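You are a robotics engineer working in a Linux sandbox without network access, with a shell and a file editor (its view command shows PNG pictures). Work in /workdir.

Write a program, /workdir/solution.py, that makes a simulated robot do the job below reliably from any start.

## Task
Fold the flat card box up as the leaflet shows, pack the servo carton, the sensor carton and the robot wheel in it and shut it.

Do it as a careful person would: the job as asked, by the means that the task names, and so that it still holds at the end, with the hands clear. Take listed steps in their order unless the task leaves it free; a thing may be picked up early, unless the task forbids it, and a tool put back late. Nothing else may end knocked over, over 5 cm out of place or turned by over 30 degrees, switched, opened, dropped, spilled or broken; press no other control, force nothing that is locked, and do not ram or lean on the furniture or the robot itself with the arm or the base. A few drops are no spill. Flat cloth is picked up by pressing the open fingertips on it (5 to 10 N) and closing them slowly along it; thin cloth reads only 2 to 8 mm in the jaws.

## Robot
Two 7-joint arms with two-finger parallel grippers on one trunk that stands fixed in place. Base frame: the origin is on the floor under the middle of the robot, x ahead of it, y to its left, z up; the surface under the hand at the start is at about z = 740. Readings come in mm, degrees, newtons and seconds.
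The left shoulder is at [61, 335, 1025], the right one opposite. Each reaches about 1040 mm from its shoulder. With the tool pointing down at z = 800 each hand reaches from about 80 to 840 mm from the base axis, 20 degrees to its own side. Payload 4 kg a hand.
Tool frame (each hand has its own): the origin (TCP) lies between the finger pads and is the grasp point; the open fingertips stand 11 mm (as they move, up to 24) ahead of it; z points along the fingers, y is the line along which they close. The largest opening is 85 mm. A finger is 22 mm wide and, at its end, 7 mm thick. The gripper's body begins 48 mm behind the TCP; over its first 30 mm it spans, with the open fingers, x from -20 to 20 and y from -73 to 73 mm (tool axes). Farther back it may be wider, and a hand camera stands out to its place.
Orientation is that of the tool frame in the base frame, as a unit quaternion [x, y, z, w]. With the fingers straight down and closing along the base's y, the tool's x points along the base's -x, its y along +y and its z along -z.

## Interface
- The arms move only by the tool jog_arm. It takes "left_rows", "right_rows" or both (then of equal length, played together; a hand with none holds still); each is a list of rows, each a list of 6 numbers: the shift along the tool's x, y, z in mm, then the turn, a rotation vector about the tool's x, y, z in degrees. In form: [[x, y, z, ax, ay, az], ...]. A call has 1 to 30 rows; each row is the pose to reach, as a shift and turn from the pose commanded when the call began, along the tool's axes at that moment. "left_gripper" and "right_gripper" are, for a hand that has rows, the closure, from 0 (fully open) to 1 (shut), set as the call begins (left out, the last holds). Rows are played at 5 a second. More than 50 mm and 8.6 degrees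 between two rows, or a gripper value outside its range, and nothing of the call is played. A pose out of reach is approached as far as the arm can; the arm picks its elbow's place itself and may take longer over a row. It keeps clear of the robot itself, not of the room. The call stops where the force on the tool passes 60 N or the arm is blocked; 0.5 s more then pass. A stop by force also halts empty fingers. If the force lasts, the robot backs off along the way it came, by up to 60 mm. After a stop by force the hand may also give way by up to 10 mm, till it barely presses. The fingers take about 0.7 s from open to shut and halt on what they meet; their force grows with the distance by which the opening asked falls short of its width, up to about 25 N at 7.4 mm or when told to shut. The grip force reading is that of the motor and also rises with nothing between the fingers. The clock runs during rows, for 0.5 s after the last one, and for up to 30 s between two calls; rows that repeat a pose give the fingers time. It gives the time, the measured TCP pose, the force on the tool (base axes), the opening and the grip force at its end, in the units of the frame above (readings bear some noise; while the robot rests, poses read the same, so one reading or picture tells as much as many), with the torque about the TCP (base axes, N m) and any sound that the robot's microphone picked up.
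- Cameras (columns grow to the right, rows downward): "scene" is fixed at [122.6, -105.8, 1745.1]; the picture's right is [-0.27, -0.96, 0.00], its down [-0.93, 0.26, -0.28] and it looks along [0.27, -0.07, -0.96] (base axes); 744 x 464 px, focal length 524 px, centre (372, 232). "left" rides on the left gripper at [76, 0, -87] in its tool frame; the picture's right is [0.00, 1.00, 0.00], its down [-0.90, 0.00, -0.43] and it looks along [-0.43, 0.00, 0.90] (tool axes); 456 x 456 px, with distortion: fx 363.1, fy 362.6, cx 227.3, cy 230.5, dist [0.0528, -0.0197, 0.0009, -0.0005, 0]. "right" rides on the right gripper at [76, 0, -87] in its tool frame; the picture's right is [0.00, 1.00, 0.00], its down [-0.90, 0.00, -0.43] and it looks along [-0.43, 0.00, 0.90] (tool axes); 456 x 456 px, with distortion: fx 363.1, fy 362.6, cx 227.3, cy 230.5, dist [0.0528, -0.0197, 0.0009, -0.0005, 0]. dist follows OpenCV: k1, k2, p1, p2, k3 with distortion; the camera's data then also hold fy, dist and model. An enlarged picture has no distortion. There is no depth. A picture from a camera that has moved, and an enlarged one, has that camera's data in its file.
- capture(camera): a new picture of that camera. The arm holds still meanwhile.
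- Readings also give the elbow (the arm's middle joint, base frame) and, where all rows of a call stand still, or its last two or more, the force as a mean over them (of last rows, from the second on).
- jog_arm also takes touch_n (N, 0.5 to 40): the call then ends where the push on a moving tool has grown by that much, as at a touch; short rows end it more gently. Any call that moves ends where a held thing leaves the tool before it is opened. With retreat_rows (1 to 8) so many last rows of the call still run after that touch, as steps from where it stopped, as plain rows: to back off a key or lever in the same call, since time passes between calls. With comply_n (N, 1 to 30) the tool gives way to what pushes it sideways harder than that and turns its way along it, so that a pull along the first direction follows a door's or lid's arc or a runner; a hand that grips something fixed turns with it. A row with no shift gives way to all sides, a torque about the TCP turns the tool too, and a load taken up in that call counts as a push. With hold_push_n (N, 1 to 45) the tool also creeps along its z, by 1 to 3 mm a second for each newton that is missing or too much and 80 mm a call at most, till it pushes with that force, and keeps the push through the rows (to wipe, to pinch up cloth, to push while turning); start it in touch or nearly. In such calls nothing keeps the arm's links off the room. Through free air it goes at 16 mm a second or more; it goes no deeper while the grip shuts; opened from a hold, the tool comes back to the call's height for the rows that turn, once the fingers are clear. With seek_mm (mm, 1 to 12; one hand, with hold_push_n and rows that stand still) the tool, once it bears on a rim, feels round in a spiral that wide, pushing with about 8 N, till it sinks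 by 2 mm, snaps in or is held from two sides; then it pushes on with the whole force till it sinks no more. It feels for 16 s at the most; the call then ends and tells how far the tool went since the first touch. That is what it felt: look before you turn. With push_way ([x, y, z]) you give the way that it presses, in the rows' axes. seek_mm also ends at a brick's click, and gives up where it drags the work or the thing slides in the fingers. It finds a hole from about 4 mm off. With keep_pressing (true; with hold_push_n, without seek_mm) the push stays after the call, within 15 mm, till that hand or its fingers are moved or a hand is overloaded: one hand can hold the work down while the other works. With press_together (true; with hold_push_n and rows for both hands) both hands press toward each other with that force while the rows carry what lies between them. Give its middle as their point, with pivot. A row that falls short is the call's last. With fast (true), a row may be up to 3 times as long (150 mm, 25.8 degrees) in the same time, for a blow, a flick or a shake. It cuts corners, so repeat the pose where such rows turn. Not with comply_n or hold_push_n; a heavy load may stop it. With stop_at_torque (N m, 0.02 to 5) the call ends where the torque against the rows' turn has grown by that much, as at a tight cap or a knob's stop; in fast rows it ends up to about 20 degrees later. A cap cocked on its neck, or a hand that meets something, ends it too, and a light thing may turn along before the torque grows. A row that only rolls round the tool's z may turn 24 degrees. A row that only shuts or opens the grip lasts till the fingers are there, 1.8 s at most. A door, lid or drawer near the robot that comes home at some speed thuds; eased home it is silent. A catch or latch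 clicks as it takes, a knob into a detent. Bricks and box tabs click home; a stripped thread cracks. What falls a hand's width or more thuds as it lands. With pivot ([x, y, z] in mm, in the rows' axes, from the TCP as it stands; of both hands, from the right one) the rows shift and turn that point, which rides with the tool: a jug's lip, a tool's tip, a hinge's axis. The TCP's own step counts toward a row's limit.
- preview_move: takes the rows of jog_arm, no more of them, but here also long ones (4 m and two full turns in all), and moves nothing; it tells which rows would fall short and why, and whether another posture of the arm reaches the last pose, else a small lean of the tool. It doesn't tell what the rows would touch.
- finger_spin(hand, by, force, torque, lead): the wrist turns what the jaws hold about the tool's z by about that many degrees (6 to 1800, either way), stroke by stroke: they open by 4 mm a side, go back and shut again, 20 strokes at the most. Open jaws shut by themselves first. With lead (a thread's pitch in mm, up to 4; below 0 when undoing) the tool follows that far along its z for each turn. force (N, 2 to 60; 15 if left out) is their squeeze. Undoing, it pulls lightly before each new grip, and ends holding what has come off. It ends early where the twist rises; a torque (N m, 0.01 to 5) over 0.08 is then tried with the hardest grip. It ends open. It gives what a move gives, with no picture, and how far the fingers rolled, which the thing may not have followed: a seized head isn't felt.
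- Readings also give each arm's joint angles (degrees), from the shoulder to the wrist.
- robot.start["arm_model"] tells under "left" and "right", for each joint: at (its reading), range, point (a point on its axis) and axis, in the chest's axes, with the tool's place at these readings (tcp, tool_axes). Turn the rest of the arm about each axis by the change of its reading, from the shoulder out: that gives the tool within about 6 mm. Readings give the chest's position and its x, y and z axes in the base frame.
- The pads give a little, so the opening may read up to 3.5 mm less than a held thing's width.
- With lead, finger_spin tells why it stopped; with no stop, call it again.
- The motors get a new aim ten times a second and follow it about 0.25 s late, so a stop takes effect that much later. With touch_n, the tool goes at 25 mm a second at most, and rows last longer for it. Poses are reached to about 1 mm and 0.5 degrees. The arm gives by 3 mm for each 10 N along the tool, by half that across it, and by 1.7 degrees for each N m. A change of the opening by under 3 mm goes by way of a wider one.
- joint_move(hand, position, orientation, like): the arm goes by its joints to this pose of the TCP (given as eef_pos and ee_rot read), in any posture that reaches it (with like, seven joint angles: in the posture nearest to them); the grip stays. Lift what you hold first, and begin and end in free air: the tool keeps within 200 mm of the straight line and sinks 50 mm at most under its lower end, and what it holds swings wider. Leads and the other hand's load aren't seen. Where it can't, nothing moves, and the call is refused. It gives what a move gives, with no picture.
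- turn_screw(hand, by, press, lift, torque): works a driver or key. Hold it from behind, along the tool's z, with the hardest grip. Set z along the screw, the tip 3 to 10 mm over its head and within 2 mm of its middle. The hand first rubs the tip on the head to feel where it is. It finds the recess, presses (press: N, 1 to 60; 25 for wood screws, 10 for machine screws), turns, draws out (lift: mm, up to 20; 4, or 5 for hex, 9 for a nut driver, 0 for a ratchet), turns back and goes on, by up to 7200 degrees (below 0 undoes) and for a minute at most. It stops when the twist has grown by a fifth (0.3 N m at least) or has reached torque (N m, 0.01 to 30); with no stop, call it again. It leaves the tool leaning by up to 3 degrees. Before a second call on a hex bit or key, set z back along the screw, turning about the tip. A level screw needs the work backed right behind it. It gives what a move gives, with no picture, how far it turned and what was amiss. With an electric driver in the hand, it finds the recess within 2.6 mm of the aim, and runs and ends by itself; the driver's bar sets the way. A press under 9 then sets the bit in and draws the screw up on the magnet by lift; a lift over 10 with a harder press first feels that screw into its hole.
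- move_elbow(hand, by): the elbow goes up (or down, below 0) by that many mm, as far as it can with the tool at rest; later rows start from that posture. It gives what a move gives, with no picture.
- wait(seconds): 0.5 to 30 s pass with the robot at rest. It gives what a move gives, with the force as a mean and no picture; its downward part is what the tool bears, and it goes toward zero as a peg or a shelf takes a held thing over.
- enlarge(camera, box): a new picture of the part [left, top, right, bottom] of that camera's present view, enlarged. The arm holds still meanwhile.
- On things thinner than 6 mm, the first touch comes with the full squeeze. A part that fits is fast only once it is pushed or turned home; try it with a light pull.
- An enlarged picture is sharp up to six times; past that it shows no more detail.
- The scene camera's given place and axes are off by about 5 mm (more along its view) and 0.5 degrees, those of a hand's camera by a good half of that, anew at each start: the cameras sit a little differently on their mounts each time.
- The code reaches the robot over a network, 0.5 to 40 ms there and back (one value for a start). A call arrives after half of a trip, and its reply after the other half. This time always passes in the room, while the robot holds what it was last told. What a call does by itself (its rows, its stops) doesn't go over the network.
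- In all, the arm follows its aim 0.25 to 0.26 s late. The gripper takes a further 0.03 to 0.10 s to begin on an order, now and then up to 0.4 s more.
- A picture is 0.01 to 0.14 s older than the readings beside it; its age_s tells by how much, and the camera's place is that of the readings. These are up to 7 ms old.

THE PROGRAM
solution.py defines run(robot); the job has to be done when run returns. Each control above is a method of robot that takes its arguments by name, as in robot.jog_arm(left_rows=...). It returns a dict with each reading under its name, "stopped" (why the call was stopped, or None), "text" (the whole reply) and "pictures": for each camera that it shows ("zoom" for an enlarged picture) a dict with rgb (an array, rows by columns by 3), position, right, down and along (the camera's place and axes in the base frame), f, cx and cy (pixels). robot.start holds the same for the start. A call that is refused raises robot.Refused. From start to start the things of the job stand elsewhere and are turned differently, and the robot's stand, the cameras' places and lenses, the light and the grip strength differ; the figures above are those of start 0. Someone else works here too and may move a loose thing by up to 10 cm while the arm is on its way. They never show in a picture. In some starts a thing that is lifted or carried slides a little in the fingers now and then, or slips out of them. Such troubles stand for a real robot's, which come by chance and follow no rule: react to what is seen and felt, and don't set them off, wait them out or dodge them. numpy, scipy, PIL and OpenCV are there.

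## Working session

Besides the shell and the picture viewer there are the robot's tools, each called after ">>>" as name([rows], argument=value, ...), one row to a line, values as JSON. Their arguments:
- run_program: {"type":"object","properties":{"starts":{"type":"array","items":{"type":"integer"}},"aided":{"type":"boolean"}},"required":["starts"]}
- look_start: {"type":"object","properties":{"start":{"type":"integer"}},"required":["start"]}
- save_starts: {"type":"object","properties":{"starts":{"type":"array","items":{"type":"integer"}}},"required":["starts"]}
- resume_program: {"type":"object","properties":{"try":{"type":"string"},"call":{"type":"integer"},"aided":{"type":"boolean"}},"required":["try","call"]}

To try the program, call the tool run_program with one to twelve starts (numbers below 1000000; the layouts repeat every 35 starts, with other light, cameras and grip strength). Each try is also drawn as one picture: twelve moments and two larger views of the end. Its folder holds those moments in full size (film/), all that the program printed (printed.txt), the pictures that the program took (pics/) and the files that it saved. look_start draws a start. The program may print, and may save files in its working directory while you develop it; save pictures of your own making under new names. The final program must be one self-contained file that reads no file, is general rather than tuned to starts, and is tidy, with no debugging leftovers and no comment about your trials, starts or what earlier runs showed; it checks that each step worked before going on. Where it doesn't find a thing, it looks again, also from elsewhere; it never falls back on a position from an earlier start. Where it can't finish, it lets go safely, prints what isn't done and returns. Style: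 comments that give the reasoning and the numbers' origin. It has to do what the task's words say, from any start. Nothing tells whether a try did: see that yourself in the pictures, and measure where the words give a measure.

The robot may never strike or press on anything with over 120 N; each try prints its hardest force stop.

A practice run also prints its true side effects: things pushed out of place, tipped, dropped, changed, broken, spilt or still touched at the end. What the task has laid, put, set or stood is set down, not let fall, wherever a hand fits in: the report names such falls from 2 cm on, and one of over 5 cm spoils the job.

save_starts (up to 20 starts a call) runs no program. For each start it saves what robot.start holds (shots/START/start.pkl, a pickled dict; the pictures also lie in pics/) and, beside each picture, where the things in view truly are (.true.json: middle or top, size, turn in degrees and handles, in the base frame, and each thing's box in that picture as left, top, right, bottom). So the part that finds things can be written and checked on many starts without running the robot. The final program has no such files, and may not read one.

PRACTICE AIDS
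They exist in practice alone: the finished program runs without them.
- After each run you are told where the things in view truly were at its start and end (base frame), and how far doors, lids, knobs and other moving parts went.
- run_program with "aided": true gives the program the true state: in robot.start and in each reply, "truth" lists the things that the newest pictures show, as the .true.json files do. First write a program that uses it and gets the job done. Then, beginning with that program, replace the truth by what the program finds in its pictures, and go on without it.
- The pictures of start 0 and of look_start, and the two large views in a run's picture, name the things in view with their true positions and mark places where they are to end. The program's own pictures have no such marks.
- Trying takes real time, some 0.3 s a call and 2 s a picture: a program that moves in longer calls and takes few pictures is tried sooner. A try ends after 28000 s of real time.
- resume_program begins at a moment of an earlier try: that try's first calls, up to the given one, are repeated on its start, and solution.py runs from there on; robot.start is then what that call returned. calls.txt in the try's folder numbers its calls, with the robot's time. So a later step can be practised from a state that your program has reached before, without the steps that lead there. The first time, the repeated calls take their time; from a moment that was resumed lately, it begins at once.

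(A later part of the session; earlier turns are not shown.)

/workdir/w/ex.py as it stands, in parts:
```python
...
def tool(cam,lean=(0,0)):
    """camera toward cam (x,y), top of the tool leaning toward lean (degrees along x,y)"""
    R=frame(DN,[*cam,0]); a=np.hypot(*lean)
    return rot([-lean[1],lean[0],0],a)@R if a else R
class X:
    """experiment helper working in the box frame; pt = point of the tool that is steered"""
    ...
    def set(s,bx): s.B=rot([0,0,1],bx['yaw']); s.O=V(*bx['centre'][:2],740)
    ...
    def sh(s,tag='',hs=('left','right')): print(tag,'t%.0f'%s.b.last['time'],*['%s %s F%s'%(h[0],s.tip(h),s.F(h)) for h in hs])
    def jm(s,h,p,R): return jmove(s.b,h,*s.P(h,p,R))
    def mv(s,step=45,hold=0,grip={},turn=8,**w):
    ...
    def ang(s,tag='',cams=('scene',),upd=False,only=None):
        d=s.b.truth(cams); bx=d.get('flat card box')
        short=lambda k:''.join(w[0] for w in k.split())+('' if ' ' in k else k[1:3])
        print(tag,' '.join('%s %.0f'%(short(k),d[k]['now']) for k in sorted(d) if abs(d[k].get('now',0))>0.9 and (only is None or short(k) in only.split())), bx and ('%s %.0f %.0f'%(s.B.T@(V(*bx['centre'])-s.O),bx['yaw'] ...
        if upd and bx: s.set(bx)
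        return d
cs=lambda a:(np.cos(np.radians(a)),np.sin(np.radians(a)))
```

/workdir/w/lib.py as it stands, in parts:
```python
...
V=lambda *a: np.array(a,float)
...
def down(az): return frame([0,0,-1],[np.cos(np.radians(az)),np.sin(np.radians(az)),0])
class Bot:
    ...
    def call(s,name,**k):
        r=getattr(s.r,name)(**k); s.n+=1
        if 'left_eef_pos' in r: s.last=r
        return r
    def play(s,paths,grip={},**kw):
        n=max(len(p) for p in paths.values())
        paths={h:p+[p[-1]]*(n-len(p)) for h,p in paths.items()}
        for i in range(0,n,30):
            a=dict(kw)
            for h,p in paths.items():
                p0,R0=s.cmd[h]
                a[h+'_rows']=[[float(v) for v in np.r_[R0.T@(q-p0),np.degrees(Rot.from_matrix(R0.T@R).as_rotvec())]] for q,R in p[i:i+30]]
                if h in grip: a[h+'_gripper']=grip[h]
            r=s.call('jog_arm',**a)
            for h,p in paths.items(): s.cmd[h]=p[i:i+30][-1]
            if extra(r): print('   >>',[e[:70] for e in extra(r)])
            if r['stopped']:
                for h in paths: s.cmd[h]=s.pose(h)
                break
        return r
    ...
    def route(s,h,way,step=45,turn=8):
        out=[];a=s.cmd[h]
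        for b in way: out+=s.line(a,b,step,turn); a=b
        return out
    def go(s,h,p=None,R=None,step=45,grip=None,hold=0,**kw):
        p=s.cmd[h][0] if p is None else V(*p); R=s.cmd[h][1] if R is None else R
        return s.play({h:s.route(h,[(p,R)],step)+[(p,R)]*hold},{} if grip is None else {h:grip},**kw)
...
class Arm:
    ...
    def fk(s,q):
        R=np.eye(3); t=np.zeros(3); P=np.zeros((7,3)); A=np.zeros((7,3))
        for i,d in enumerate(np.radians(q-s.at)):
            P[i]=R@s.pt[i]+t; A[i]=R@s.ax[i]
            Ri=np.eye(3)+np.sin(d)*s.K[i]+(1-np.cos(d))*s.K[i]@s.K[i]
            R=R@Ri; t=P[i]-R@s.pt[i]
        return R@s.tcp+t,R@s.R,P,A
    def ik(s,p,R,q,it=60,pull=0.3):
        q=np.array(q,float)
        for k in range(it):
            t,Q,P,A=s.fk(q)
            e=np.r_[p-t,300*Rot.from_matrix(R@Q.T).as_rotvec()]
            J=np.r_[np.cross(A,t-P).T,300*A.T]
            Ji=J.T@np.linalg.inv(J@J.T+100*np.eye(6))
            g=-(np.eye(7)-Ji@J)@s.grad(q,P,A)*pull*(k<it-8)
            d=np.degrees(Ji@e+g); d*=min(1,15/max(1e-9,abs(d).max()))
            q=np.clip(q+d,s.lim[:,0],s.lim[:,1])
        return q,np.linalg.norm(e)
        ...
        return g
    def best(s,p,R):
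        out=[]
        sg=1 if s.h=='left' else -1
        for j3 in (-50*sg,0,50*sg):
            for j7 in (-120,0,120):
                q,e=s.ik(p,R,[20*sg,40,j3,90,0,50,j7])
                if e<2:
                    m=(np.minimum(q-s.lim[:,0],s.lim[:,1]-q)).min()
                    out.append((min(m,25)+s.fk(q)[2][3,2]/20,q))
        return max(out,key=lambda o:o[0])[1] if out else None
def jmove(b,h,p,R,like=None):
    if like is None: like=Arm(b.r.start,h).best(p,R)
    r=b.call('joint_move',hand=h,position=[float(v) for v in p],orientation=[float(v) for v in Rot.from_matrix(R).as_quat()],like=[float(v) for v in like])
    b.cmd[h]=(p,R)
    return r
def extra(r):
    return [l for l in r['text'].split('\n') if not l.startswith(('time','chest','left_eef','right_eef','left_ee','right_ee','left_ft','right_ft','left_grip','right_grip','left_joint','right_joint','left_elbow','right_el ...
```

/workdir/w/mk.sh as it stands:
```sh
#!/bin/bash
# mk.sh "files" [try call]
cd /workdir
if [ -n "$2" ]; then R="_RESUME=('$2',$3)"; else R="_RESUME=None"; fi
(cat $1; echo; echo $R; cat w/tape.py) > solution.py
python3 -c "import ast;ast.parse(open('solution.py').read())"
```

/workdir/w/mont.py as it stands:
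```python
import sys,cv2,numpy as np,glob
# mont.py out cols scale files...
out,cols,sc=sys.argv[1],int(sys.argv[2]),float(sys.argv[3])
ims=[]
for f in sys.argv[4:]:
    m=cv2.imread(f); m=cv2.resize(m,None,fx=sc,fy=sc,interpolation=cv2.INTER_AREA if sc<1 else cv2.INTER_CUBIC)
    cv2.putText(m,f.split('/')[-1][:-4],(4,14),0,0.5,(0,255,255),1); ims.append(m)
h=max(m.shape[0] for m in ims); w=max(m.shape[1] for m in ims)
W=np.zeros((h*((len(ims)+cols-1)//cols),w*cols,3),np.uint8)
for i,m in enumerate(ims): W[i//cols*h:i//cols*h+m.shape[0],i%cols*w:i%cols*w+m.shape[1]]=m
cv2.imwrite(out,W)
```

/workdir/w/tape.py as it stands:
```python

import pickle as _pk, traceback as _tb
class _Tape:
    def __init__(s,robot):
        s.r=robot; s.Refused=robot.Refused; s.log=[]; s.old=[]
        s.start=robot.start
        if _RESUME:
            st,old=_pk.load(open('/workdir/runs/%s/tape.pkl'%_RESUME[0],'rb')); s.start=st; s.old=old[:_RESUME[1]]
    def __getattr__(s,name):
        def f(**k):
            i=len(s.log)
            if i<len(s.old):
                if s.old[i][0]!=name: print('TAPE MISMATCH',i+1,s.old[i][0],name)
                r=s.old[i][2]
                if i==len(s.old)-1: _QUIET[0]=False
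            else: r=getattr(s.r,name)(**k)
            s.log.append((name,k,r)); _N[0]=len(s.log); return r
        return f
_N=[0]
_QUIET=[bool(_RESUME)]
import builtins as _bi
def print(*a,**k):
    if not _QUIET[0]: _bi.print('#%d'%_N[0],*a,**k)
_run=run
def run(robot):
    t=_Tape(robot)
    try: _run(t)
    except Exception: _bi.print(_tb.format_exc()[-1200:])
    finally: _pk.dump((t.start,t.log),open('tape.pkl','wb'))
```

View /workdir/runs/022_start2/film.png

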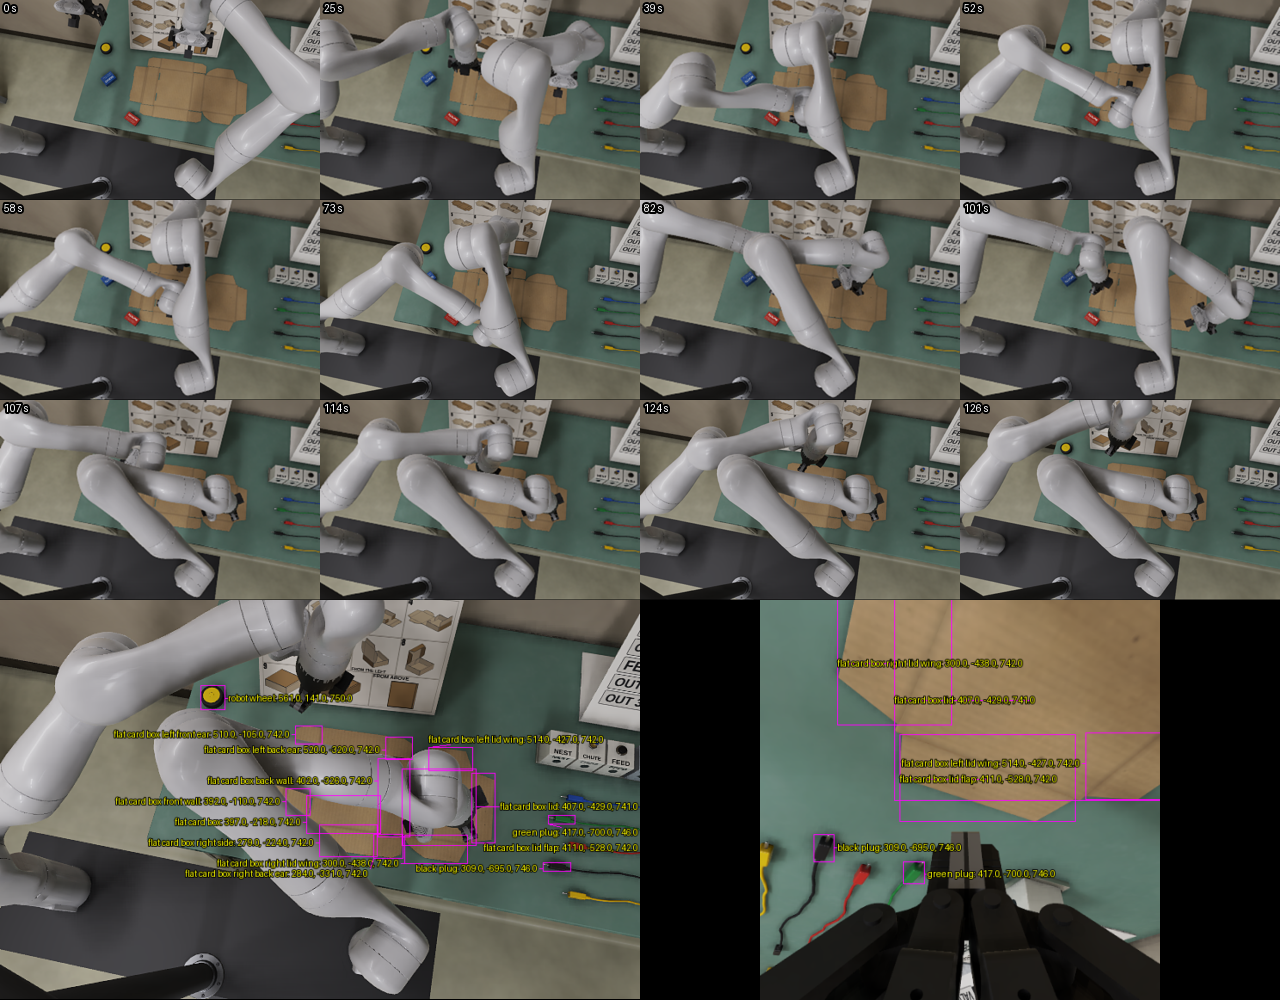

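```bash
cd /workdir
python3 - <<'E'
import json,glob,numpy as np
for s in range(35):
    T={}
    for f in glob.glob(f'shots/{s}/pics/*.true.json'):
        d=json.load(open(f))
        for t in (d if isinstance(d,list) else d.get('things',d)): T[t['name']]=t
    f=lambda k:(lambda t:'%4d %4d %4d'%(*t['centre'][:2],t['yaw']%360) if t else '   -    -    -')(T.get(k))
    print(s,'|'.join(f(k) for k in('flat card box','box leaflet','servo carton','sensor carton','robot wheel')))
E
```

```text
0  427 -271  162|   -    -    -| 392   93  288| 289  -40  185| 425  -12   20
1  333 -264  194| 721 -331  274| 401   63  237| 308   53   44| 562  -28  349
2  425 -216  183| 697 -174  274| 411   88  141| 248  -61  245| 561  141  131
3  402 -114  199| 738 -193  272| 314  248   93| 501  254  253| 549  145  258
4  425 -212  151| 746 -185  260| 398  156   65| 482  205  187| 510   81  114
5  447 -262  346|   -    -    -| 321  111   34| 409   95   11| 548  188   25
6  381   18  198|   -    -    -| 314  284  325| 647  209  339| 511  247   11
7  489 -164  154|   -    -    -| 381  183  197| 677  137   51| 493  116  300
8  405 -168  160| 720  -66  269| 399  176  240| 502  178  285| 316   85  345
9  516 -115  140|   -    -    -| 552  131  351| 690   95  177| 421  105  339
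10  328 -124  179| 704 -106  270| 391  182   35| 552   -3  104| 482   86  337
11  394 -170  205| 751 -271  267| 484   99   70| 304   54  297| 665   27  344
12  436  -72  181| 729 -201  258| 450  217   99| 334  239  297| 493  301  184
13  454 -193  159|   -    -    -| 412  142   23| 520   80  150| 635   12  285
14  378 -155  195| 708 -274  268| 352  195   21| 402  100  278| 544  116  315
15  457  -47  205|   -    -    -| 654   74  321| 523  106  178| 644  184  242
16  387 -158  188| 700 -286  268| 288   90  302| 409  116  297| 581   -8  194
17  385 -188  172| 713 -240  272| 343  168  287| 620   65  257| 588  156  294
18  410 -134  160| 732 -207  260| 530  214  101| 571  119   69| 398  185  261
19  523 -181  144|   -    -    -| 430   93  179| 725  138   15| 608   67  278
20  444 -343  185| 768 -292  275| 529   71  341| 361   85  120| 423   -4   89
21  338  -15  190| 722 -146  267| 278  245   92| 542  -19  350| 503  182  225
22  452 -126  167| 701 -165  261| 305  106   62| 278  208    4| 458  138   76
23  512 -260   13|   -    -    -| 363  131  152| 725   58  124| 538  114  241
24  413 -130  155| 755 -167  267| 309  172  181| 555  106  239| 447  136   61
25  417  -66  214|   -    -    -| 436  178  265| 650   25  227| 522  192   19
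26  466 -268  155|   -    -    -| 404   68  269| 518  -12   44| 622   53  288
27  430 -108  178|   -    -    -| 646   36  117| 341   87  243| 406  222   90
28  574 -144  170|   -    -    -| 452  110  155| 359  -47  313| 591  160   54
29  409 -100  199| 724 -170  270| 605  240   20| 465  240  246| 542  115   25
30  449 -192  171| 740 -283  272| 314   69  168| 422  186   73| 528   65  207
31  428 -207  158| 715 -274  270| 488   43  347| 292  207  197| 487  127  187
32  464 -193  174| 746  -85  266| 520  184   17| 364  196  342| 468   83  280
33  579 -106  238|   -    -    -| 349  -13  327| 517   64  265| 620  176  342
34  484 -118  172|   -    -    -| 387   64   84| 622  131   95| 596   33   44
```

```bash
cd /workdir; cat w/ortho.py | head -40; python3 w/mont.py w/m.png 3 0.8 w/o02.png w/o01.png w/o05.png w/o23.png w/o28.png w/o33.png; python3 -c "
from PIL import Image; print(Image.open('w/m.png').size)"
```

```text
import cv2,numpy as np,pickle
pics,truth=pickle.load(open('runs/006_start10/z.pkl','rb'))
a=np.radians(178.7); c=np.array([328,-124,743.])
ex=np.array([np.cos(a),np.sin(a),0]); ey=np.array([-np.sin(a),np.cos(a),0])
s=3.2
Y,X=np.meshgrid(np.arange(-220,350,1/s),np.arange(-165,165,1/s))
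P=c+X[...,None]*ex+Y[...,None]*ey
W=np.zeros(X.shape+(3,),np.uint8)
for p in pics:
    d=P-p['position']; z=d@p['along']; u=(d@p['right'])/z*p['f']+p['cx']; v=(d@p['down'])/z*p['f']+p['cy']
    m=(u>3)&(u<740)&(v>3)&(v<460)
    w=cv2.remap(p['rgb'],u.astype(np.float32),v.astype(np.float32),cv2.INTER_LINEAR); W[m]=w[m]
W=cv2.cvtColor(W,cv2.COLOR_RGB2BGR)
cv2.imwrite('w/ortho_raw.png',W)
for y in range(-220,350,20):
    cv2.line(W,(int((y+220)*s),0),(int((y+220)*s),12),(255,255,255),1); cv2.putText(W,str(y),(int((y+220)*s)-12,26),0,0.4,(255,255,255))
for x in range(-160,165,20):
    cv2.line(W,(0,int((x+165)*s)),(12,int((x+165)*s)),(255,255,255),1); cv2.putText(W,str(x),(14,int((x+165)*s)+4),0,0.4,(255,255,255))
cv2.imwrite('w/ortho.png',W)
(1161, 508)
```

View /workdir/w/m.png

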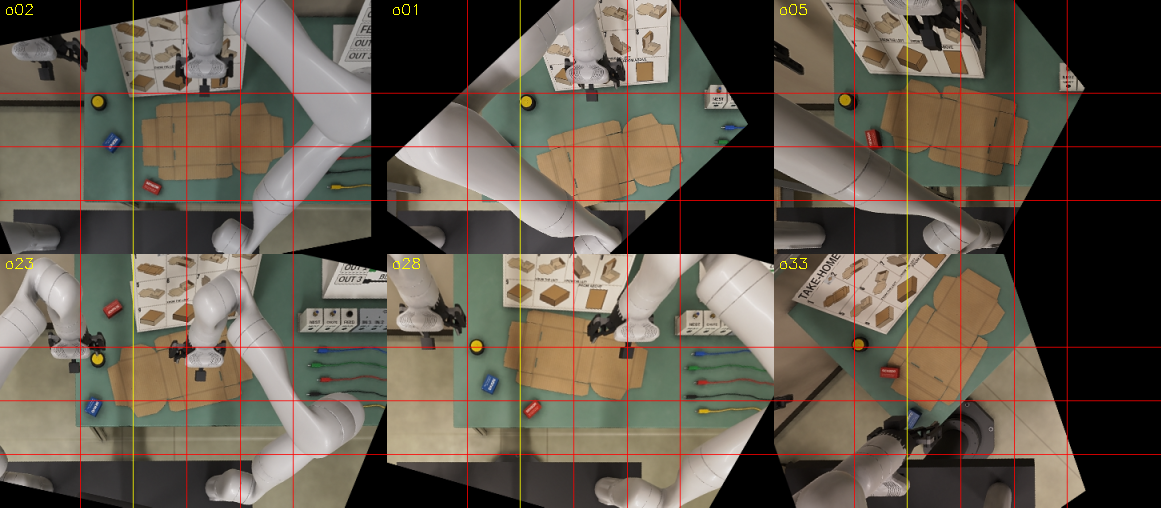

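```bash
cd /workdir; python3 - <<'E'
s=open('w/lib.py').read()
a=s.index('    def ik(s,p,R,q'); e=s.index('def extra(r)')
s=s[:a]+'''    def best(s,p,R):
        sg=1 if s.h=='left' else -1
        w=p-R[:,2]*310-s.pt[1]; j1=np.degrees(np.arctan2(-sg*w[1],w[0])); az=np.degrees(np.arctan2(sg*R[1,0],R[0,0]))
        out=[]
        for j3 in (-20,-35,-5,-50,10):
            q=V(j1+j3*0.6,40,j3,85,-j3*0.6,55,(-az-j1+180)%360-180)
            for k in range(40):
                t,Q,P,A=s.fk(q)
                e=np.r_[p-t,300*Rot.from_matrix(R@Q.T).as_rotvec()]
                if np.linalg.norm(e)<0.3: break
                J=np.r_[np.cross(A,t-P).T,300*A.T]; J[:,2]=0
                d=np.degrees(J.T@np.linalg.solve(J@J.T+100*np.eye(6),e)); q+=d*min(1,15/abs(d).max())
            else: continue
            q[6]=(q[6]+180)%360-180
            m=np.minimum(q-s.lim[:,0],s.lim[:,1]-q).min()
            if m>15: return q
            out.append((m,q))
        return max(out,key=lambda o:o[0])[1]
def jmove(b,h,p,R,like=None):
    if like is None: like=Arm(b.r.start,h).best(p,R)
    r=b.call('joint_move',hand=h,position=[float(v) for v in p],orientation=[float(v) for v in Rot.from_matrix(R).as_quat()],like=[float(v) for v in like])
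    b.cmd[h]=(p,R)
    if extra(r): print('jm',extra(r))
    return r
'''+s[e:]
s=s.replace("print('   >>',[e[:70] for e in extra(r)])","print('   >>',[e[:170] for e in extra(r)])\n            if 'out of reach' in r['text'] or 'blocked' in r['text']: raise Exception(str((r['left_joint angles'],r['right_joint angles'])))")
s=s.replace("'left_still','right_still'","'left_still','right_still','stops so far'")
open('w/lib.py','w').write(s)
E
cat > w/e5.py <<'E'
def N(l=0): return tool((-1,0),(l,0))
def Fa(l=0): return tool((-1,0),(-l,0))
def carry(x,name,to,az=None):
    b=x.b; t=x.T[name]; a=(t['yaw']+90)%180-90 if 'wheel' not in name else 0
    p=V(*t['centre'][:2],740+27); U=V(0,0,70)
    jmove(b,'left',p+U,down(a)); b.go('left',p,grip=0,step=20,hold=1); b.go('left',grip=1,hold=2); print(name,b.last['left_gripper_width'])
    q=V(*to,740+27); R=down(90 if az is None else az)
    b.play({'left':b.route('left',[(p+U,down(a)),(q+U,R),(q+U/5,R)])}); b.go('left',q,step=5,hold=1)
    b.go('left',grip=0.1,hold=2); print(b.last['left_gripper_width']); b.go('left',q+U)
def slide(x,to,yaw):
    b=x.b
    x.jm('right',(0,215,120),Fa()); x.jm('left',(0,-110,120),N())
    for c in (0.2,0.4,0.6,0.8,0.9): b.go('left',grip=c,hold=2); print(c,b.last['left_gripper_width'])
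    x.mv(left=[((0,-110,15),N())],right=[((0,215,15),Fa())],grip={'left':1,'right':1},hold=1)
    x.mv(left=[((0,-110,-5),N())],right=[((0,215,-5),Fa())],step=6,hold=2)
    x.set({'centre':to,'yaw':yaw})
    x.mv(left=[((0,-110,-5),N())],right=[((0,215,-5),Fa())],step=12,hold=2); x.sh('slid')
    x.mv(left=[((0,-110,60),N())],right=[((0,215,60),Fa())]); x.ang('slid',upd=True)
def sides(x):
    b=x.b
    E=144.7; x.pt={'left':V(11,0,24),'right':V(-11,0,24)}
    def both(pts,**k): x.mv(left=[((e,0,z),N(l)) for e,z,l in pts],right=[((-e,0,z),Fa(l)) for e,z,l in pts],**k)
    x.jm('left',(E+6,0,50),N()); x.jm('right',(-E-6,0,50),Fa())
    both([(E+6,8,0)],hold=1)
    both([(E+6,-2,0),(E-7,-2,0)],step=4,hold=2); x.sh('sq')
    both([(E-7,4,0),(E-17,6,0),(E-19,15,0),(E-22,28,0),(E-27,38,0)],step=3,hold=2); x.sh('up')
    both([(E+8,42,0),(E+8,5,0)],step=10,hold=1)
    both([(E-5,4,0),(E-15,12,4),(E-30,16,8),(97,16,15),(92,9,15)],step=5,hold=2); x.sh('90'); x.ang()
    x.mv(left=[((93,0,24),N(15)),((53,0,24),N(10))],step=5,hold=20); x.sh('A'); x.ang()
    x.mv(left=[((93,0,24),N(15)),((92,0,9),N(15))],step=8,hold=1)
    x.mv(right=[((-93,0,24),Fa(15)),((-53,0,24),Fa(10))],step=5,hold=20); x.sh('B'); x.ang()
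    x.mv(right=[((-93,0,24),Fa(15))],step=8)
    both([(120,30,10),(120,100,0)],step=15); x.ang('rel',upd=True)
    x.pt={h:V(0,0,24) for h in x.pt}
def ears(x,h,sy,R):
    for sx in (1,-1):
        def at(a,z=22,r=38):
            c,s=cs(a); d=V(-sx*s,sy*c); n=V(sx*c,sy*s)
            return ((*(V(sx*93,sy*78.2)+r*d+n*(1.5+13*abs(c)+11*abs(s))),z),R)
        x.mv(**{h:[at(-35,80),at(-35)]},step=25)
        x.mv(**{h:[at(a) for a in range(-20,161,10)]},step=12,hold=10); x.sh('ear',[h]); x.ang()
        x.mv(**{h:[at(a) for a in range(140,59,-20)]+[at(60,80)]},step=25)
RF=tool((0,-1)); RB=tool((0,1)); RH=tool((0,1),(0,25))
def allears(x):
    R=tool((0,-1),(0,-15))
    x.jm('right',(0,150,100),RB); x.jm('left',(0,-110,90),R)
    x.mv(left=[((0,-110,20),R)])
    x.mv(left=[((0,-110,-12),R)],step=7,hold=1); x.sh('hold')
    ears(x,'right',1,RB)
    x.mv(left=[((0,-130,80),RF)],right=[((0,60,80),RH),((0,50,20),RH)])
    x.mv(right=[((0,50,-10),RH)],step=7,hold=1); x.sh('hold'); x.ang()
    ears(x,'left',-1,RF)
    x.ang('ears',('scene','left','right'),upd=True)
def prefix(robot):
    x=X(robot); b=x.b
    jmove(b,'right',V(450,-450,1000),down(0))
    carry(x,'servo carton',(645,125)); carry(x,'sensor carton',(725,115))
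    slide(x,(370,35),180); sides(x); allears(x)
    return x
def run(robot): prefix(robot)
E
w/mk.sh "w/lib.py w/ex.py w/e5.py"
```

```text
(no output)
```

>>> run_program(starts=[2], aided=true)

```text
start 2: the program ran to its end; ended at 71 s after 31 calls; force stops 0; side effects: kit box is still touched; kit box front is still touched; kit box roll is still touched; kit box inner is still touched; kit box right side is still touched; picture: runs/023_start2/film.png
truly, at the start (base frame, mm): flat card box middle [425.0, -216.0, 741.0], turned -177.0 degrees; servo carton middle [411.0, 88.0, 752.0], turned 141.0 degrees; flat card box inside top [425.0, -217.0, 743.0], turned -177.0 degrees; sensor carton middle [248.0, -61.0, 750.0], turned -115.0 degrees; robot wheel middle [561.0, 141.0, 750.0], turned 131.0 degrees; flat card box left side middle [543.0, -210.0, 741.0], turned to 0.0 degrees (shut 90.0, open 0.0); box leaflet middle [697.0, -174.0, 873.0], turned -86.0 degrees; flat card box left back ear middle [548.0, -317.0, 741.0], turned to 0.0 degrees (shut 90.0, open 0.0); flat card box back wall middle [430.0, -324.0, 741.0], turned to -0.0 degrees (shut 90.0, open 0.0); flat card box left front ear middle [538.0, -103.0, 741.0], turned to -0.0 degrees (shut 90.0, open 0.0); flat card box front wall middle [420.0, -107.0, 741.0], turned to -0.0 degrees (shut 90.0, open 0.0); flat card box wall top middle [419.0, -78.0, 741.0], turned to -0.0 degrees (shut 90.0, open 0.0); flat card box right side middle [307.0, -221.0, 741.0], turned to 0.0 degrees (shut 90.0, open 0.0); flat card box lid middle [435.0, -427.0, 741.0], turned to 0.0 degrees (shut 90.0, open 0.0); flat card box left lid wing middle [543.0, -425.0, 741.0], turned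 to 0.0 degrees (shut 90.0, open 0.0); flat card box right back ear middle [312.0, -329.0, 741.0], turned to 0.0 degrees (shut 90.0, open 0.0)
truly, at the end (base frame, mm): flat card box middle [218.0, -106.0, 742.0], turned -152.0 degrees; servo carton middle [646.0, 127.0, 752.0], turned -90.0 degrees; flat card box inside top [219.0, -107.0, 743.0], turned -152.0 degrees; sensor carton middle [725.0, 117.0, 750.0], turned -90.0 degrees; robot wheel middle [561.0, 141.0, 750.0], turned 131.0 degrees; flat card box left side middle [323.0, -51.0, 742.0], turned to 0.1 degrees (shut 90.0, open 0.0); flat card box right side middle [114.0, -160.0, 742.0], turned to 0.1 degrees (shut 90.0, open 0.0); flat card box left front ear middle [273.0, 44.0, 742.0], turned to 0.1 degrees (shut 90.0, open 0.0); flat card box right back ear middle [164.0, -256.0, 742.0], turned to 0.1 degrees (shut 90.0, open 0.0); flat card box right front ear middle [64.0, -65.0, 742.0], turned to 0.0 degrees (shut 90.0, open 0.0); flat card box left back ear middle [373.0, -146.0, 742.0], turned to 0.0 degrees (shut 90.0, open 0.0); flat card box front wall middle [168.0, -10.0, 742.0], turned to -0.0 degrees (shut 90.0, open 0.0); flat card box back wall middle [269.0, -201.0, 741.0], turned to 0.0 degrees (shut 90.0, open 0.0); flat card box wall top middle [154.0, 17.0, 742.0], turned to 0.0 degrees (shut 90.0, open 0.0); flat card box right lid wing middle [223.0, -345.0, 742.0], turned to 0.1 degrees (shut 90.0, open 0.0); flat card box inner wall middle [141.0, 43.0, 742.0], turned to 0.0 degrees (shut 90.0, open 0.0)
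truly, parts that move: flat card box left side turns from 90 (shut) to 0 (open) degrees: 0 at the start, 0 to 0.2 on the way, 0.1 at the end; flat card box left back ear turns from 90 (shut) to 0 (open) degrees: 0 at the start, -0.1 to 0.1 on the way, 0 at the end; flat card box back wall turns from 90 (shut) to 0 (open) degrees: -0 at the start, -0.1 to -0 on the way, 0 at the end; flat card box left front ear turns from 90 (shut) to 0 (open) degrees: -0 at the start, -0 to 0.1 on the way, 0.1 at the end; flat card box front wall turns from 90 (shut) to 0 (open) degrees: -0 at the start, -0 to -0 on the way, -0 at the end; flat card box wall top turns from 90 (shut) to 0 (open) degrees: -0 at the start, -0 to -0 on the way, 0 at the end; flat card box right side turns from 90 (shut) to 0 (open) degrees: 0 at the start, 0 to 0.1 on the way, 0.1 at the end; flat card box lid turns from 90 (shut) to 0 (open) degrees: 0 at the start, 0 to 0.1 on the way, 0 at the end
#4 servo carton 44.0
#7 77.1
#11 sensor carton 35.7
#14 76.6
#18 0.2 67.9
#19 0.4 50.7
#20 0.6 33.7
#21 0.8 16.7
#22 0.9 7.8
#25 slid t62 l [  -2.1 -103.2   -0.2] F[-1.1  6.8 11.9] r [ -2.3 217.5   2.8] F[-1.7  6.3 16.8]
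#27 slid  [152. 140.   2.] -152 0
#31    >> ["left hand out of reach, approached as far as the arm can: row 3 (row 3: the arm would meet the robot's body; short by 6.0 mm and 0.0 degrees)"]
: _run(t)
         ~~~~^^^
  File "solution.py", line 193, in run
    def run(robot): prefix(robot)
                    ~~~~~~^^^^^^^
  File "solution.py", line 191, in prefix
    slide(x,(370,35),180); sides(x); allears(x)
                           ~~~~~^^^
  File "solution.py", line 158, in sides
    both([(E+6,-2,0),(E-7,-2,0)],step=4,hold=2); x.sh('sq')
    ~~~~^^^^^^^^^^^^^^^^^^^^^^^^^^^^^^^^^^^^^^^
  File "solution.py", line 155, in both
    def both(pts,**k): x.mv(left=[((e,0,z),N(l)) for e,z,l in pts],right=[((-e,0,z),Fa(l)) for e,z,l in pts],**k)
                       ~~~~^^^^^^^^^^^^^^^^^^^^^^^^^^^^^^^^^^^^^^^^^^^^^^^^^^^^^^^^^^^^^^^^^^^^^^^^^^^^^^^^^^^^^^
  File "solution.py", line 126, in mv
    return s.b.play(paths,grip,**kw)
           ~~~~~~~~^^^^^^^^^^^^^^^^^
  File "solution.py", line 31, in play
    if 'out of reach' in r['text'] or 'blocked' in r['text']: raise Exception(str((r['left_joint angles'],r['right_joint angles'])))
                                                              ^^^^^^^^^^^^^^^^^^^^^^^^^^^^^^^^^^^^^^^^^^^^^^^^^^^^^^^^^^^^^^^^^^^^^^
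Exception: ([78.5, 47.9, -15.9, 91.9, 17.4, 42.7, -130.4], [34.1, 41.6, -16.1, 109.7, 21.0, 31.4, -36.5])
```

View /workdir/runs/023_start2/film.png

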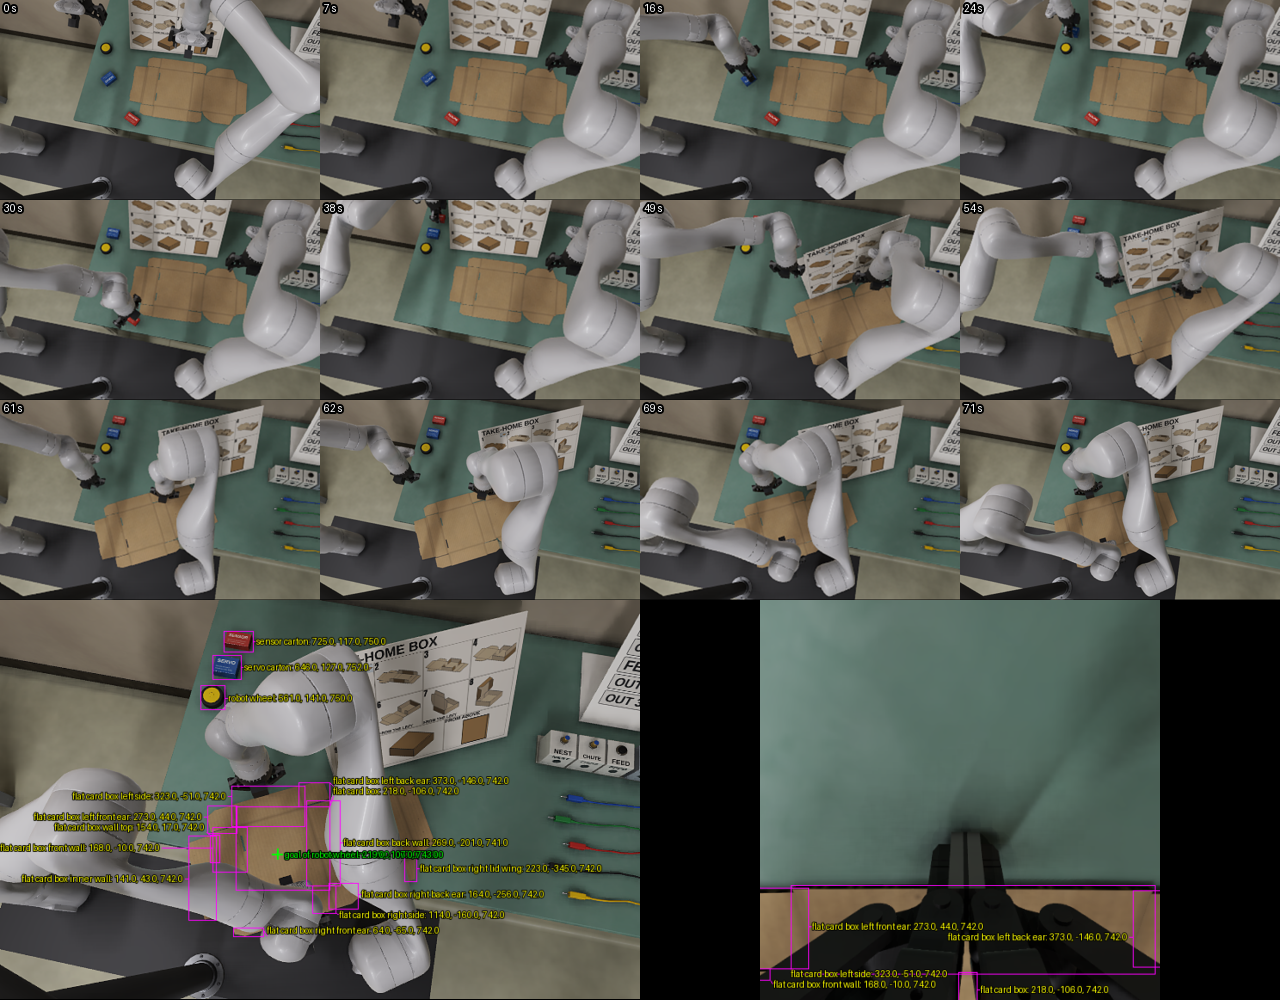

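```bash
cd /workdir; python3 -c "
import pickle
st,log=pickle.load(open('runs/023_start2/tape.pkl','rb'))
for i,(n,k,r) in enumerate(log):
    if i>20 and i<27: print(i+1,n,r.get('time'),r.get('left_eef_pos'),r.get('left_ft_force'),r.get('right_eef_pos'),r.get('right_ft_force'),[(t['centre'],t['yaw']) for t in r.get('truth',[]) if t['name']=='flat card box'])
"
```

```text
22 jog_arm 53.1 [419.0, -106.0, 884.0] [0.3, -0.3, 0.3] [436.3, -430.8, 883.7] [-0.4, 0.3, 0.1] [([277.0, -329.0, 742.0], -151.0)]
23 jog_arm 54.4 [422.0, -108.3, 778.8] [0.6, 0.2, 0.4] [435.1, -431.3, 779.2] [-0.6, -1.2, -0.2] [([277.0, -329.0, 742.0], -151.0)]
24 jog_arm 56.2 [419.7, -107.4, 763.8] [-2.0, 1.4, 7.2] [436.1, -431.1, 766.7] [-3.4, -0.5, 18.0] [([277.0, -329.0, 742.0], -151.0)]
25 jog_arm 61.5 [371.9, 138.5, 763.8] [2.5, -5.4, 12.6] [372.2, -182.4, 766.8] [1.8, -6.2, 17.0] [([219.0, -106.0, 742.0], -152.0)]
26 jog_arm 62.4 [369.4, 146.5, 822.7] [-0.5, -0.1, -0.3] [369.5, -178.2, 823.3] [-0.7, 0.1, 0.3] [([218.0, -105.0, 742.0], -152.0)]
27 capture None None None None None [([218.0, -105.0, 742.0], -152.0)]
```

```bash
cd /workdir
python3 - <<'E'
s=open('w/e5.py').read()
s=s.replace("print(b.last['left_gripper_width']); b.go('left',q+U)","b.play({'left':b.route('left',[(q+U,R),(V(450,q[1],860),R)])})")
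s=s.replace("    for c in (0.2,0.4,0.6,0.8,0.9): b.go('left',grip=c,hold=2); print(c,b.last['left_gripper_width'])\n","")
open('w/e5.py','w').write(s)
E
w/mk.sh "w/lib.py w/ex.py w/e5.py"
```

```text
(no output)
```

>>> run_program(starts=[2], aided=true)

```text
start 2: the program ran to its end; ended at 161 s after 66 calls; force stops 0; side effects: kit box is still touched; picture: runs/024_start2/film.png
truly, at the start (base frame, mm): flat card box middle [425.0, -216.0, 741.0], turned -177.0 degrees; servo carton middle [411.0, 88.0, 752.0], turned 141.0 degrees; flat card box inside top [425.0, -217.0, 743.0], turned -177.0 degrees; sensor carton middle [248.0, -61.0, 750.0], turned -115.0 degrees; robot wheel middle [561.0, 141.0, 750.0], turned 131.0 degrees; flat card box left side middle [543.0, -210.0, 741.0], turned to 0.0 degrees (shut 90.0, open 0.0); box leaflet middle [697.0, -174.0, 873.0], turned -86.0 degrees; flat card box left back ear middle [548.0, -317.0, 741.0], turned to 0.0 degrees (shut 90.0, open 0.0); flat card box back wall middle [430.0, -324.0, 741.0], turned to -0.0 degrees (shut 90.0, open 0.0); flat card box left front ear middle [538.0, -103.0, 741.0], turned to -0.0 degrees (shut 90.0, open 0.0); flat card box front wall middle [420.0, -107.0, 741.0], turned to -0.0 degrees (shut 90.0, open 0.0); flat card box wall top middle [419.0, -78.0, 741.0], turned to -0.0 degrees (shut 90.0, open 0.0); flat card box right side middle [307.0, -221.0, 741.0], turned to 0.0 degrees (shut 90.0, open 0.0); flat card box lid middle [435.0, -427.0, 741.0], turned to 0.0 degrees (shut 90.0, open 0.0); flat card box left lid wing middle [543.0, -425.0, 741.0], turned to 0.0 degrees (shut 90.0, open 0.0); flat card box right back ear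 middle [312.0, -329.0, 741.0], turned to 0.0 degrees (shut 90.0, open 0.0)
truly, at the end (base frame, mm): flat card box middle [333.0, -31.0, 741.0], turned -177.0 degrees; servo carton middle [646.0, 127.0, 752.0], turned -90.0 degrees; flat card box inside top [333.0, -32.0, 743.0], turned -177.0 degrees; sensor carton middle [725.0, 117.0, 750.0], turned -90.0 degrees; robot wheel middle [561.0, 141.0, 750.0], turned 131.0 degrees; flat card box back wall middle [340.0, -139.0, 741.0], turned to 0.4 degrees (shut 90.0, open 0.0); flat card box left front ear middle [443.0, 84.0, 750.0], turned to 0.1 degrees (shut 90.0, open 0.0); flat card box front wall middle [326.0, 77.0, 742.0], turned to 0.0 degrees (shut 90.0, open 0.0); flat card box wall top middle [325.0, 107.0, 742.0], turned to 1.3 degrees (shut 90.0, open 0.0); flat card box left back ear middle [456.0, -131.0, 750.0], turned to 0.0 degrees (shut 90.0, open 0.0); flat card box right back ear middle [222.0, -145.0, 747.0], turned to 0.1 degrees (shut 90.0, open 0.0); flat card box left side middle [450.0, -24.0, 750.0], turned to 18.2 degrees (shut 90.0, open 0.0); flat card box right side middle [216.0, -38.0, 747.0], turned to 11.3 degrees (shut 90.0, open 0.0); flat card box inner wall middle [323.0, 137.0, 742.0], turned to 0.1 degrees (shut 90.0, open 0.0); flat card box lid middle [346.0, -242.0, 742.0], turned to -0.4 degrees (shut 90.0, open 0.0); flat card box right lid wing middle [239.0, -251.0, 742.0], turned to 0.8 degrees (shut 90.0, open 0.0)
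truly, parts that move: flat card box left side turns from 90 (shut) to 0 (open) degrees: 0 at the start, 0 to 21.4 on the way, 18.2 at the end; flat card box left back ear turns from 90 (shut) to 0 (open) degrees: 0 at the start, 0 to 0.1 on the way, 0 at the end; flat card box back wall turns from 90 (shut) to 0 (open) degrees: -0 at the start, -0.1 to 0.4 on the way, 0.4 at the end; flat card box left front ear turns from 90 (shut) to 0 (open) degrees: -0 at the start, -0 to 0.1 on the way, 0.1 at the end; flat card box front wall turns from 90 (shut) to 0 (open) degrees: -0 at the start, -0.2 to -0 on the way, 0 at the end; flat card box wall top turns from 90 (shut) to 0 (open) degrees: -0 at the start, -0.2 to 1.4 on the way, 1.3 at the end; flat card box right side turns from 90 (shut) to 0 (open) degrees: 0 at the start, 0 to 14.5 on the way, 11.3 at the end; flat card box lid turns from 90 (shut) to 0 (open) degrees: 0 at the start, -0.4 to 0.1 on the way, -0.4 at the end
#4 servo carton 44.0
#11 sensor carton 35.7
#20 slid t59 l [  -4.4 -103.7    2.5] F[-0.8  4.1 11.6] r [ -3.5 216.7   2.4] F[-1.6  7.5 21.4]
#22 slid  [-15.  50.   2.] 180 0
#26 sq t68 l [144.1  -0.1  -0.2] F[10.  -1.3  6.9] r [-144.5    0.9   -0.2] F[-10.4  -0.7   0.7]
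#27 up t73 l [116.6   0.2  39.2] F[ 0.2 -0.3  0.7] r [-117.9    0.5   37.9] F[-0.2  0.   0.5]
#29 90 t80 l [90.6 -0.7  8.7] F[-0.3  0.2 -0.5] r [-92.9   0.    8.3] F[-0.1 -0.3 -0.1]
#30  ls 21 rs 11 [46. 16.  2.] -177 0
#32 A t87 l [52.7  0.  23.6] F[ 0.1  0.1 -0. ] r [-92.9  -0.1   8.5] F[ 0.   0.3 -0.1]
#33  ls 21 rs 11 [46. 16.  2.] -177 0
#36 B t97 l [91.  -0.6 10.3] F[-0.1 -0.   0. ] r [-53.2   0.9  24.4] F[0.1 0.2 0.2]
#37  ls 18 rs 11 [53. 18.  2.] -176 0
#40 rel ls 18 rs 11 [53. 18.  2.] -176 0
#44 hold t112 l [   1.  -109.8    4.8] F[ 6.1 -2.7 41.1] r [  0.6 150.4 100. ] F[-0.2 -0.1 -0.6]
#46 ear t120 r [65.1 48.4 21.6] F[-0.  -0.1  0.1]
#47  ls 18 rs 11 wt 1 [0. 0. 2.] -176 0
#50 ear t132 r [-62.4  47.8  22.3] F[ 0.1 -0.3  0. ]
#51  ls 18 rs 11 wt 1 [0. 0. 2.] -176 0
#54 hold t137 l [  -1.4 -128.9   78.7] F[-0.3  0.5  0.3] r [-0.  49.3  6.8] F[ 3.8  0.5 43. ]
#55  ls 18 rs 11 wt 1 [-1.1 -1.9  1. ] -177 0
#57 ear t146 l [ 64.5 -48.6  22.1] F[ 0.   0.1 -0. ]
#58  ls 18 rs 11 wt 1 [-1.1 -1.9  1. ] -177 0
#61 ear t158 l [-65.2 -47.8  22.1] F[-0.1  0.2  0. ]
#62  ls 18 rs 11 wt 1 [-1.1 -1.9  1. ] -177 0
#66 ears ls 18 rs 11 wt 1 [-1.1 -1.9  1. ] -177 0
```

```bash
cd /workdir; python3 - <<'E'
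s=open('w/e5.py').read()
a=s.index("    both([(E-7,4,0),(E-17,6,0)"); e=s.index("    both([(E+8,42,0)")
s=s[:a]+'''    for e,z in ((7,4),(12,5),(17,6),(18,9),(18.5,12),(19,15),(20,18),(20.5,21),(21,24),(22,28),(24,31),(25,34),(27,38)):
        both([(E-e,z,0)],step=5); d={t['name'][14:]:t for t in b.last['truth']}
        x.sh('%s %s'%(e,z)); print('      ',[d.get(k,{}).get('now') for k in('right side','left side')],x.B.T@(V(*d['']['centre'])-x.O),d['']['yaw'])
    raise Exception
'''+s[e:]
open('w/e6.py','w').write(s)
E
w/mk.sh "w/lib.py w/ex.py w/e6.py" 024_start2 26; sed -n 20,30p runs/024_start2/calls.txt | cut -c1-150
```

```text
20 59.1 s jog_arm
21 60.0 s jog_arm
22 60.0 s capture
23 62.4 s joint_move
24 65.2 s joint_move
25 66.2 s jog_arm
26 68.5 s jog_arm
27 73.2 s jog_arm
28 75.6 s jog_arm
29 79.5 s jog_arm
30 79.5 s capture
```

>>> resume_program(try="024_start2", call=26, aided=true)

```text
start 2: the program ran to its end; ended at 79 s after 13 calls; force stops 0; side effects: none; picture: runs/025_start2/film.png
truly, at the start (base frame, mm): flat card box middle [425.0, -216.0, 741.0], turned -177.0 degrees; servo carton middle [411.0, 88.0, 752.0], turned 141.0 degrees; flat card box inside top [425.0, -217.0, 743.0], turned -177.0 degrees; sensor carton middle [248.0, -61.0, 750.0], turned -115.0 degrees; robot wheel middle [561.0, 141.0, 750.0], turned 131.0 degrees; flat card box left side middle [543.0, -210.0, 741.0], turned to 0.0 degrees (shut 90.0, open 0.0); box leaflet middle [697.0, -174.0, 873.0], turned -86.0 degrees; flat card box left back ear middle [548.0, -317.0, 741.0], turned to 0.0 degrees (shut 90.0, open 0.0); flat card box back wall middle [430.0, -324.0, 741.0], turned to -0.0 degrees (shut 90.0, open 0.0); flat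 card box left front ear middle [538.0, -103.0, 741.0], turned to -0.0 degrees (shut 90.0, open 0.0); flat card box front wall middle [420.0, -107.0, 741.0], turned to -0.0 degrees (shut 90.0, open 0.0); flat card box wall top middle [419.0, -78.0, 741.0], turned to -0.0 degrees (shut 90.0, open 0.0); flat card box right side middle [307.0, -221.0, 741.0], turned to 0.0 degrees (shut 90.0, open 0.0); flat card box lid middle [435.0, -427.0, 741.0], turned to 0.0 degrees (shut 90.0, open 0.0); flat card box left lid wing middle [543.0, -425.0, 741.0], turned to 0.0 degrees (shut 90.0, open 0.0); flat card box right back ear middle [312.0, -329.0, 741.0], turned to 0.0 degrees (shut 90.0, open 0.0)
truly, at the end (base frame, mm): flat card box middle [359.0, -22.0, 742.0], turned -178.0 degrees; servo carton middle [646.0, 127.0, 752.0], turned -90.0 degrees; flat card box inside top [359.0, -23.0, 743.0], turned -178.0 degrees; robot wheel middle [561.0, 141.0, 750.0], turned 131.0 degrees; flat card box right side middle [242.0, -26.0, 746.0], turned to 10.0 degrees (shut 90.0, open 0.0); flat card box left side middle [475.0, -17.0, 752.0], turned to 23.7 degrees (shut 90.0, open 0.0); flat card box right front ear middle [238.0, 81.0, 746.0], turned to 0.1 degrees (shut 90.0, open 0.0); flat card box left back ear middle [479.0, -125.0, 752.0], turned to 0.0 degrees (shut 90.0, open 0.0); flat card box left front ear middle [471.0, 90.0, 752.0], turned to 0.1 degrees (shut 90.0, open 0.0); flat card box right back ear middle [246.0, -134.0, 746.0], turned to 0.1 degrees (shut 90.0, open 0.0); flat card box front wall middle [355.0, 87.0, 742.0], turned to 0.0 degrees (shut 90.0, open 0.0); flat card box back wall middle [363.0, -130.0, 742.0], turned to -0.0 degrees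 (shut 90.0, open 0.0); flat card box wall top middle [354.0, 116.0, 742.0], turned to -0.2 degrees (shut 90.0, open 0.0); flat card box inner wall middle [353.0, 146.0, 742.0], turned to 0.2 degrees (shut 90.0, open 0.0); flat card box left lid wing middle [475.0, -232.0, 742.0], turned to 0.6 degrees (shut 90.0, open 0.0); flat card box right lid wing middle [260.0, -240.0, 742.0], turned to 0.9 degrees (shut 90.0, open 0.0)
truly, parts that move: flat card box left side turns from 90 (shut) to 0 (open) degrees: 0 at the start, 0 to 43.8 on the way, 23.7 at the end; flat card box left back ear turns from 90 (shut) to 0 (open) degrees: 0 at the start, 0 to 0.1 on the way, 0 at the end; flat card box back wall turns from 90 (shut) to 0 (open) degrees: -0 at the start, -0.6 to -0 on the way, -0 at the end; flat card box left front ear turns from 90 (shut) to 0 (open) degrees: -0 at the start, -0 to 0.1 on the way, 0.1 at the end; flat card box front wall turns from 90 (shut) to 0 (open) degrees: -0 at the start, -0 to -0 on the way, 0 at the end; flat card box wall top turns from 90 (shut) to 0 (open) degrees: -0 at the start, -0.2 to 0.1 on the way, -0.2 at the end; flat card box right side turns from 90 (shut) to 0 (open) degrees: 0 at the start, 0 to 31.9 on the way, 10 at the end; flat card box lid turns from 90 (shut) to 0 (open) degrees: 0 at the start, 0 to 0.1 on the way, 0 at the end
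#26 sq t68 l [144.1  -0.1  -0.2] F[10.  -1.3  6.9] r [-144.5    0.9   -0.2] F[-10.4  -0.7   0.7]
#27 7 4 t70 l [144.5  -1.1   1.9] F[8.9 0.6 0.1] r [-144.2    2.4    4.7] F[-9. -0.  0.]
#27        [0.1, 0.2] [-176. -156.   10.] 131.0
#28 12 5 t70 l [142.9  -2.2   2.5] F[17.   0.4 -0.6] r [-145.5    2.8    7.2] F[-16.7   0.5   0.8]
#28        [0.5, 1.0] [-312.  159.  133.] -86.0
#29 17 6 t71 l [141.8  -2.6   4.3] F[22.4 -1.2  0. ] r [-145.3    3.3   10.3] F[-22.8   0.2   1. ]
#29        [4.8, 11.6] [-312.  159.  133.] -86.0
#30 18 9 t72 l [141.1  -2.4   6.9] F[23.6 -0.6  0.3] r [-144.6    3.6   15. ] F[-22.8   0.4   2.2]
#30        [7.7, 17.0] [-312.  159.  133.] -86.0
#31 18.5 12 t73 l [140.5  -2.4  10.7] F[21.9 -0.7  1.2] r [-143.2    3.7   19.2] F[-22.    1.    3.4]
#31        [11.8, 21.7] [-312.  159.  133.] -86.0
#32 19 15 t74 l [139.6  -2.3  12.9] F[22.  -1.1  1.4] r [-142.2    3.3   22.7] F[-21.4   1.4   5.2]
#32        [14.2, 25.7] [-312.  159.  133.] -86.0
#33 20 18 t74 l [138.2  -1.1  16.7] F[22.6 -1.1  2.8] r [-141.1    2.7   25.7] F[-20.    0.2   6. ]
#33        [18.6, 29.4] [-312.  159.  133.] -86.0
#34 20.5 21 t75 l [137.4  -1.3  18.7] F[21.1 -1.6  3.7] r [-139.8    2.9   28.2] F[-20.3   1.1   6.6]
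#34        [20.9, 32.8] [-312.  159.  133.] -86.0
#35 21 24 t76 l [135.8  -1.1  22.7] F[19.2 -2.   3.4] r [-137.3    2.8   32.1] F[-17.6   1.3   7.7]
#35        [25.4, 37.6] [-312.  159.  133.] -86.0
#36 22 28 t76 l [132.8  -0.3  28. ] F[17.4 -1.4  4.8] r [-133.9    2.6   36.5] F[-15.3   1.3   8.7]
#36        [31.9, 43.8] [-312.  159.  133.] -86.0
#37 24 31 t77 l [121.    1.   31.6] F[0.6 1.1 0. ] r [-120.6    0.9   32.4] F[-0.9  0.2  0.8]
#37        [10.0, 23.7] [-176. -156.   10.] 131.0
#38 25 34 t78 l [119.4   0.5  34.1] F[-0.5  0.4 -0.2] r [-119.     0.1   34.9] F[ 0.9  0.1 -0.6]
#38        [10.0, 23.7] [-176. -156.   10.] 131.0
#39 27 38 t79 l [117.    0.2  38.8] F[ 0.3  0.3 -1.1] r [-116.1    0.9   39.2] F[-0.3  0.3 -0.5]
#39        [10.0, 23.7] [-176. -156.   10.] 131.0
Traceback (most recent call last):
  File "solution.py", line 224, in run
    try: _run(t)
         ~~~~^^^
  File "solution.py", line 195, in run
    def run(robot): prefix(robot)
                    ~~~~~~^^^^^^^
  File "solution.py", line 193, in prefix
    slide(x,(370,35),180); sides(x); allears(x)
                           ~~~~~^^^
  File "solution.py", line 161, in sides
    raise Exception
Exception
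```

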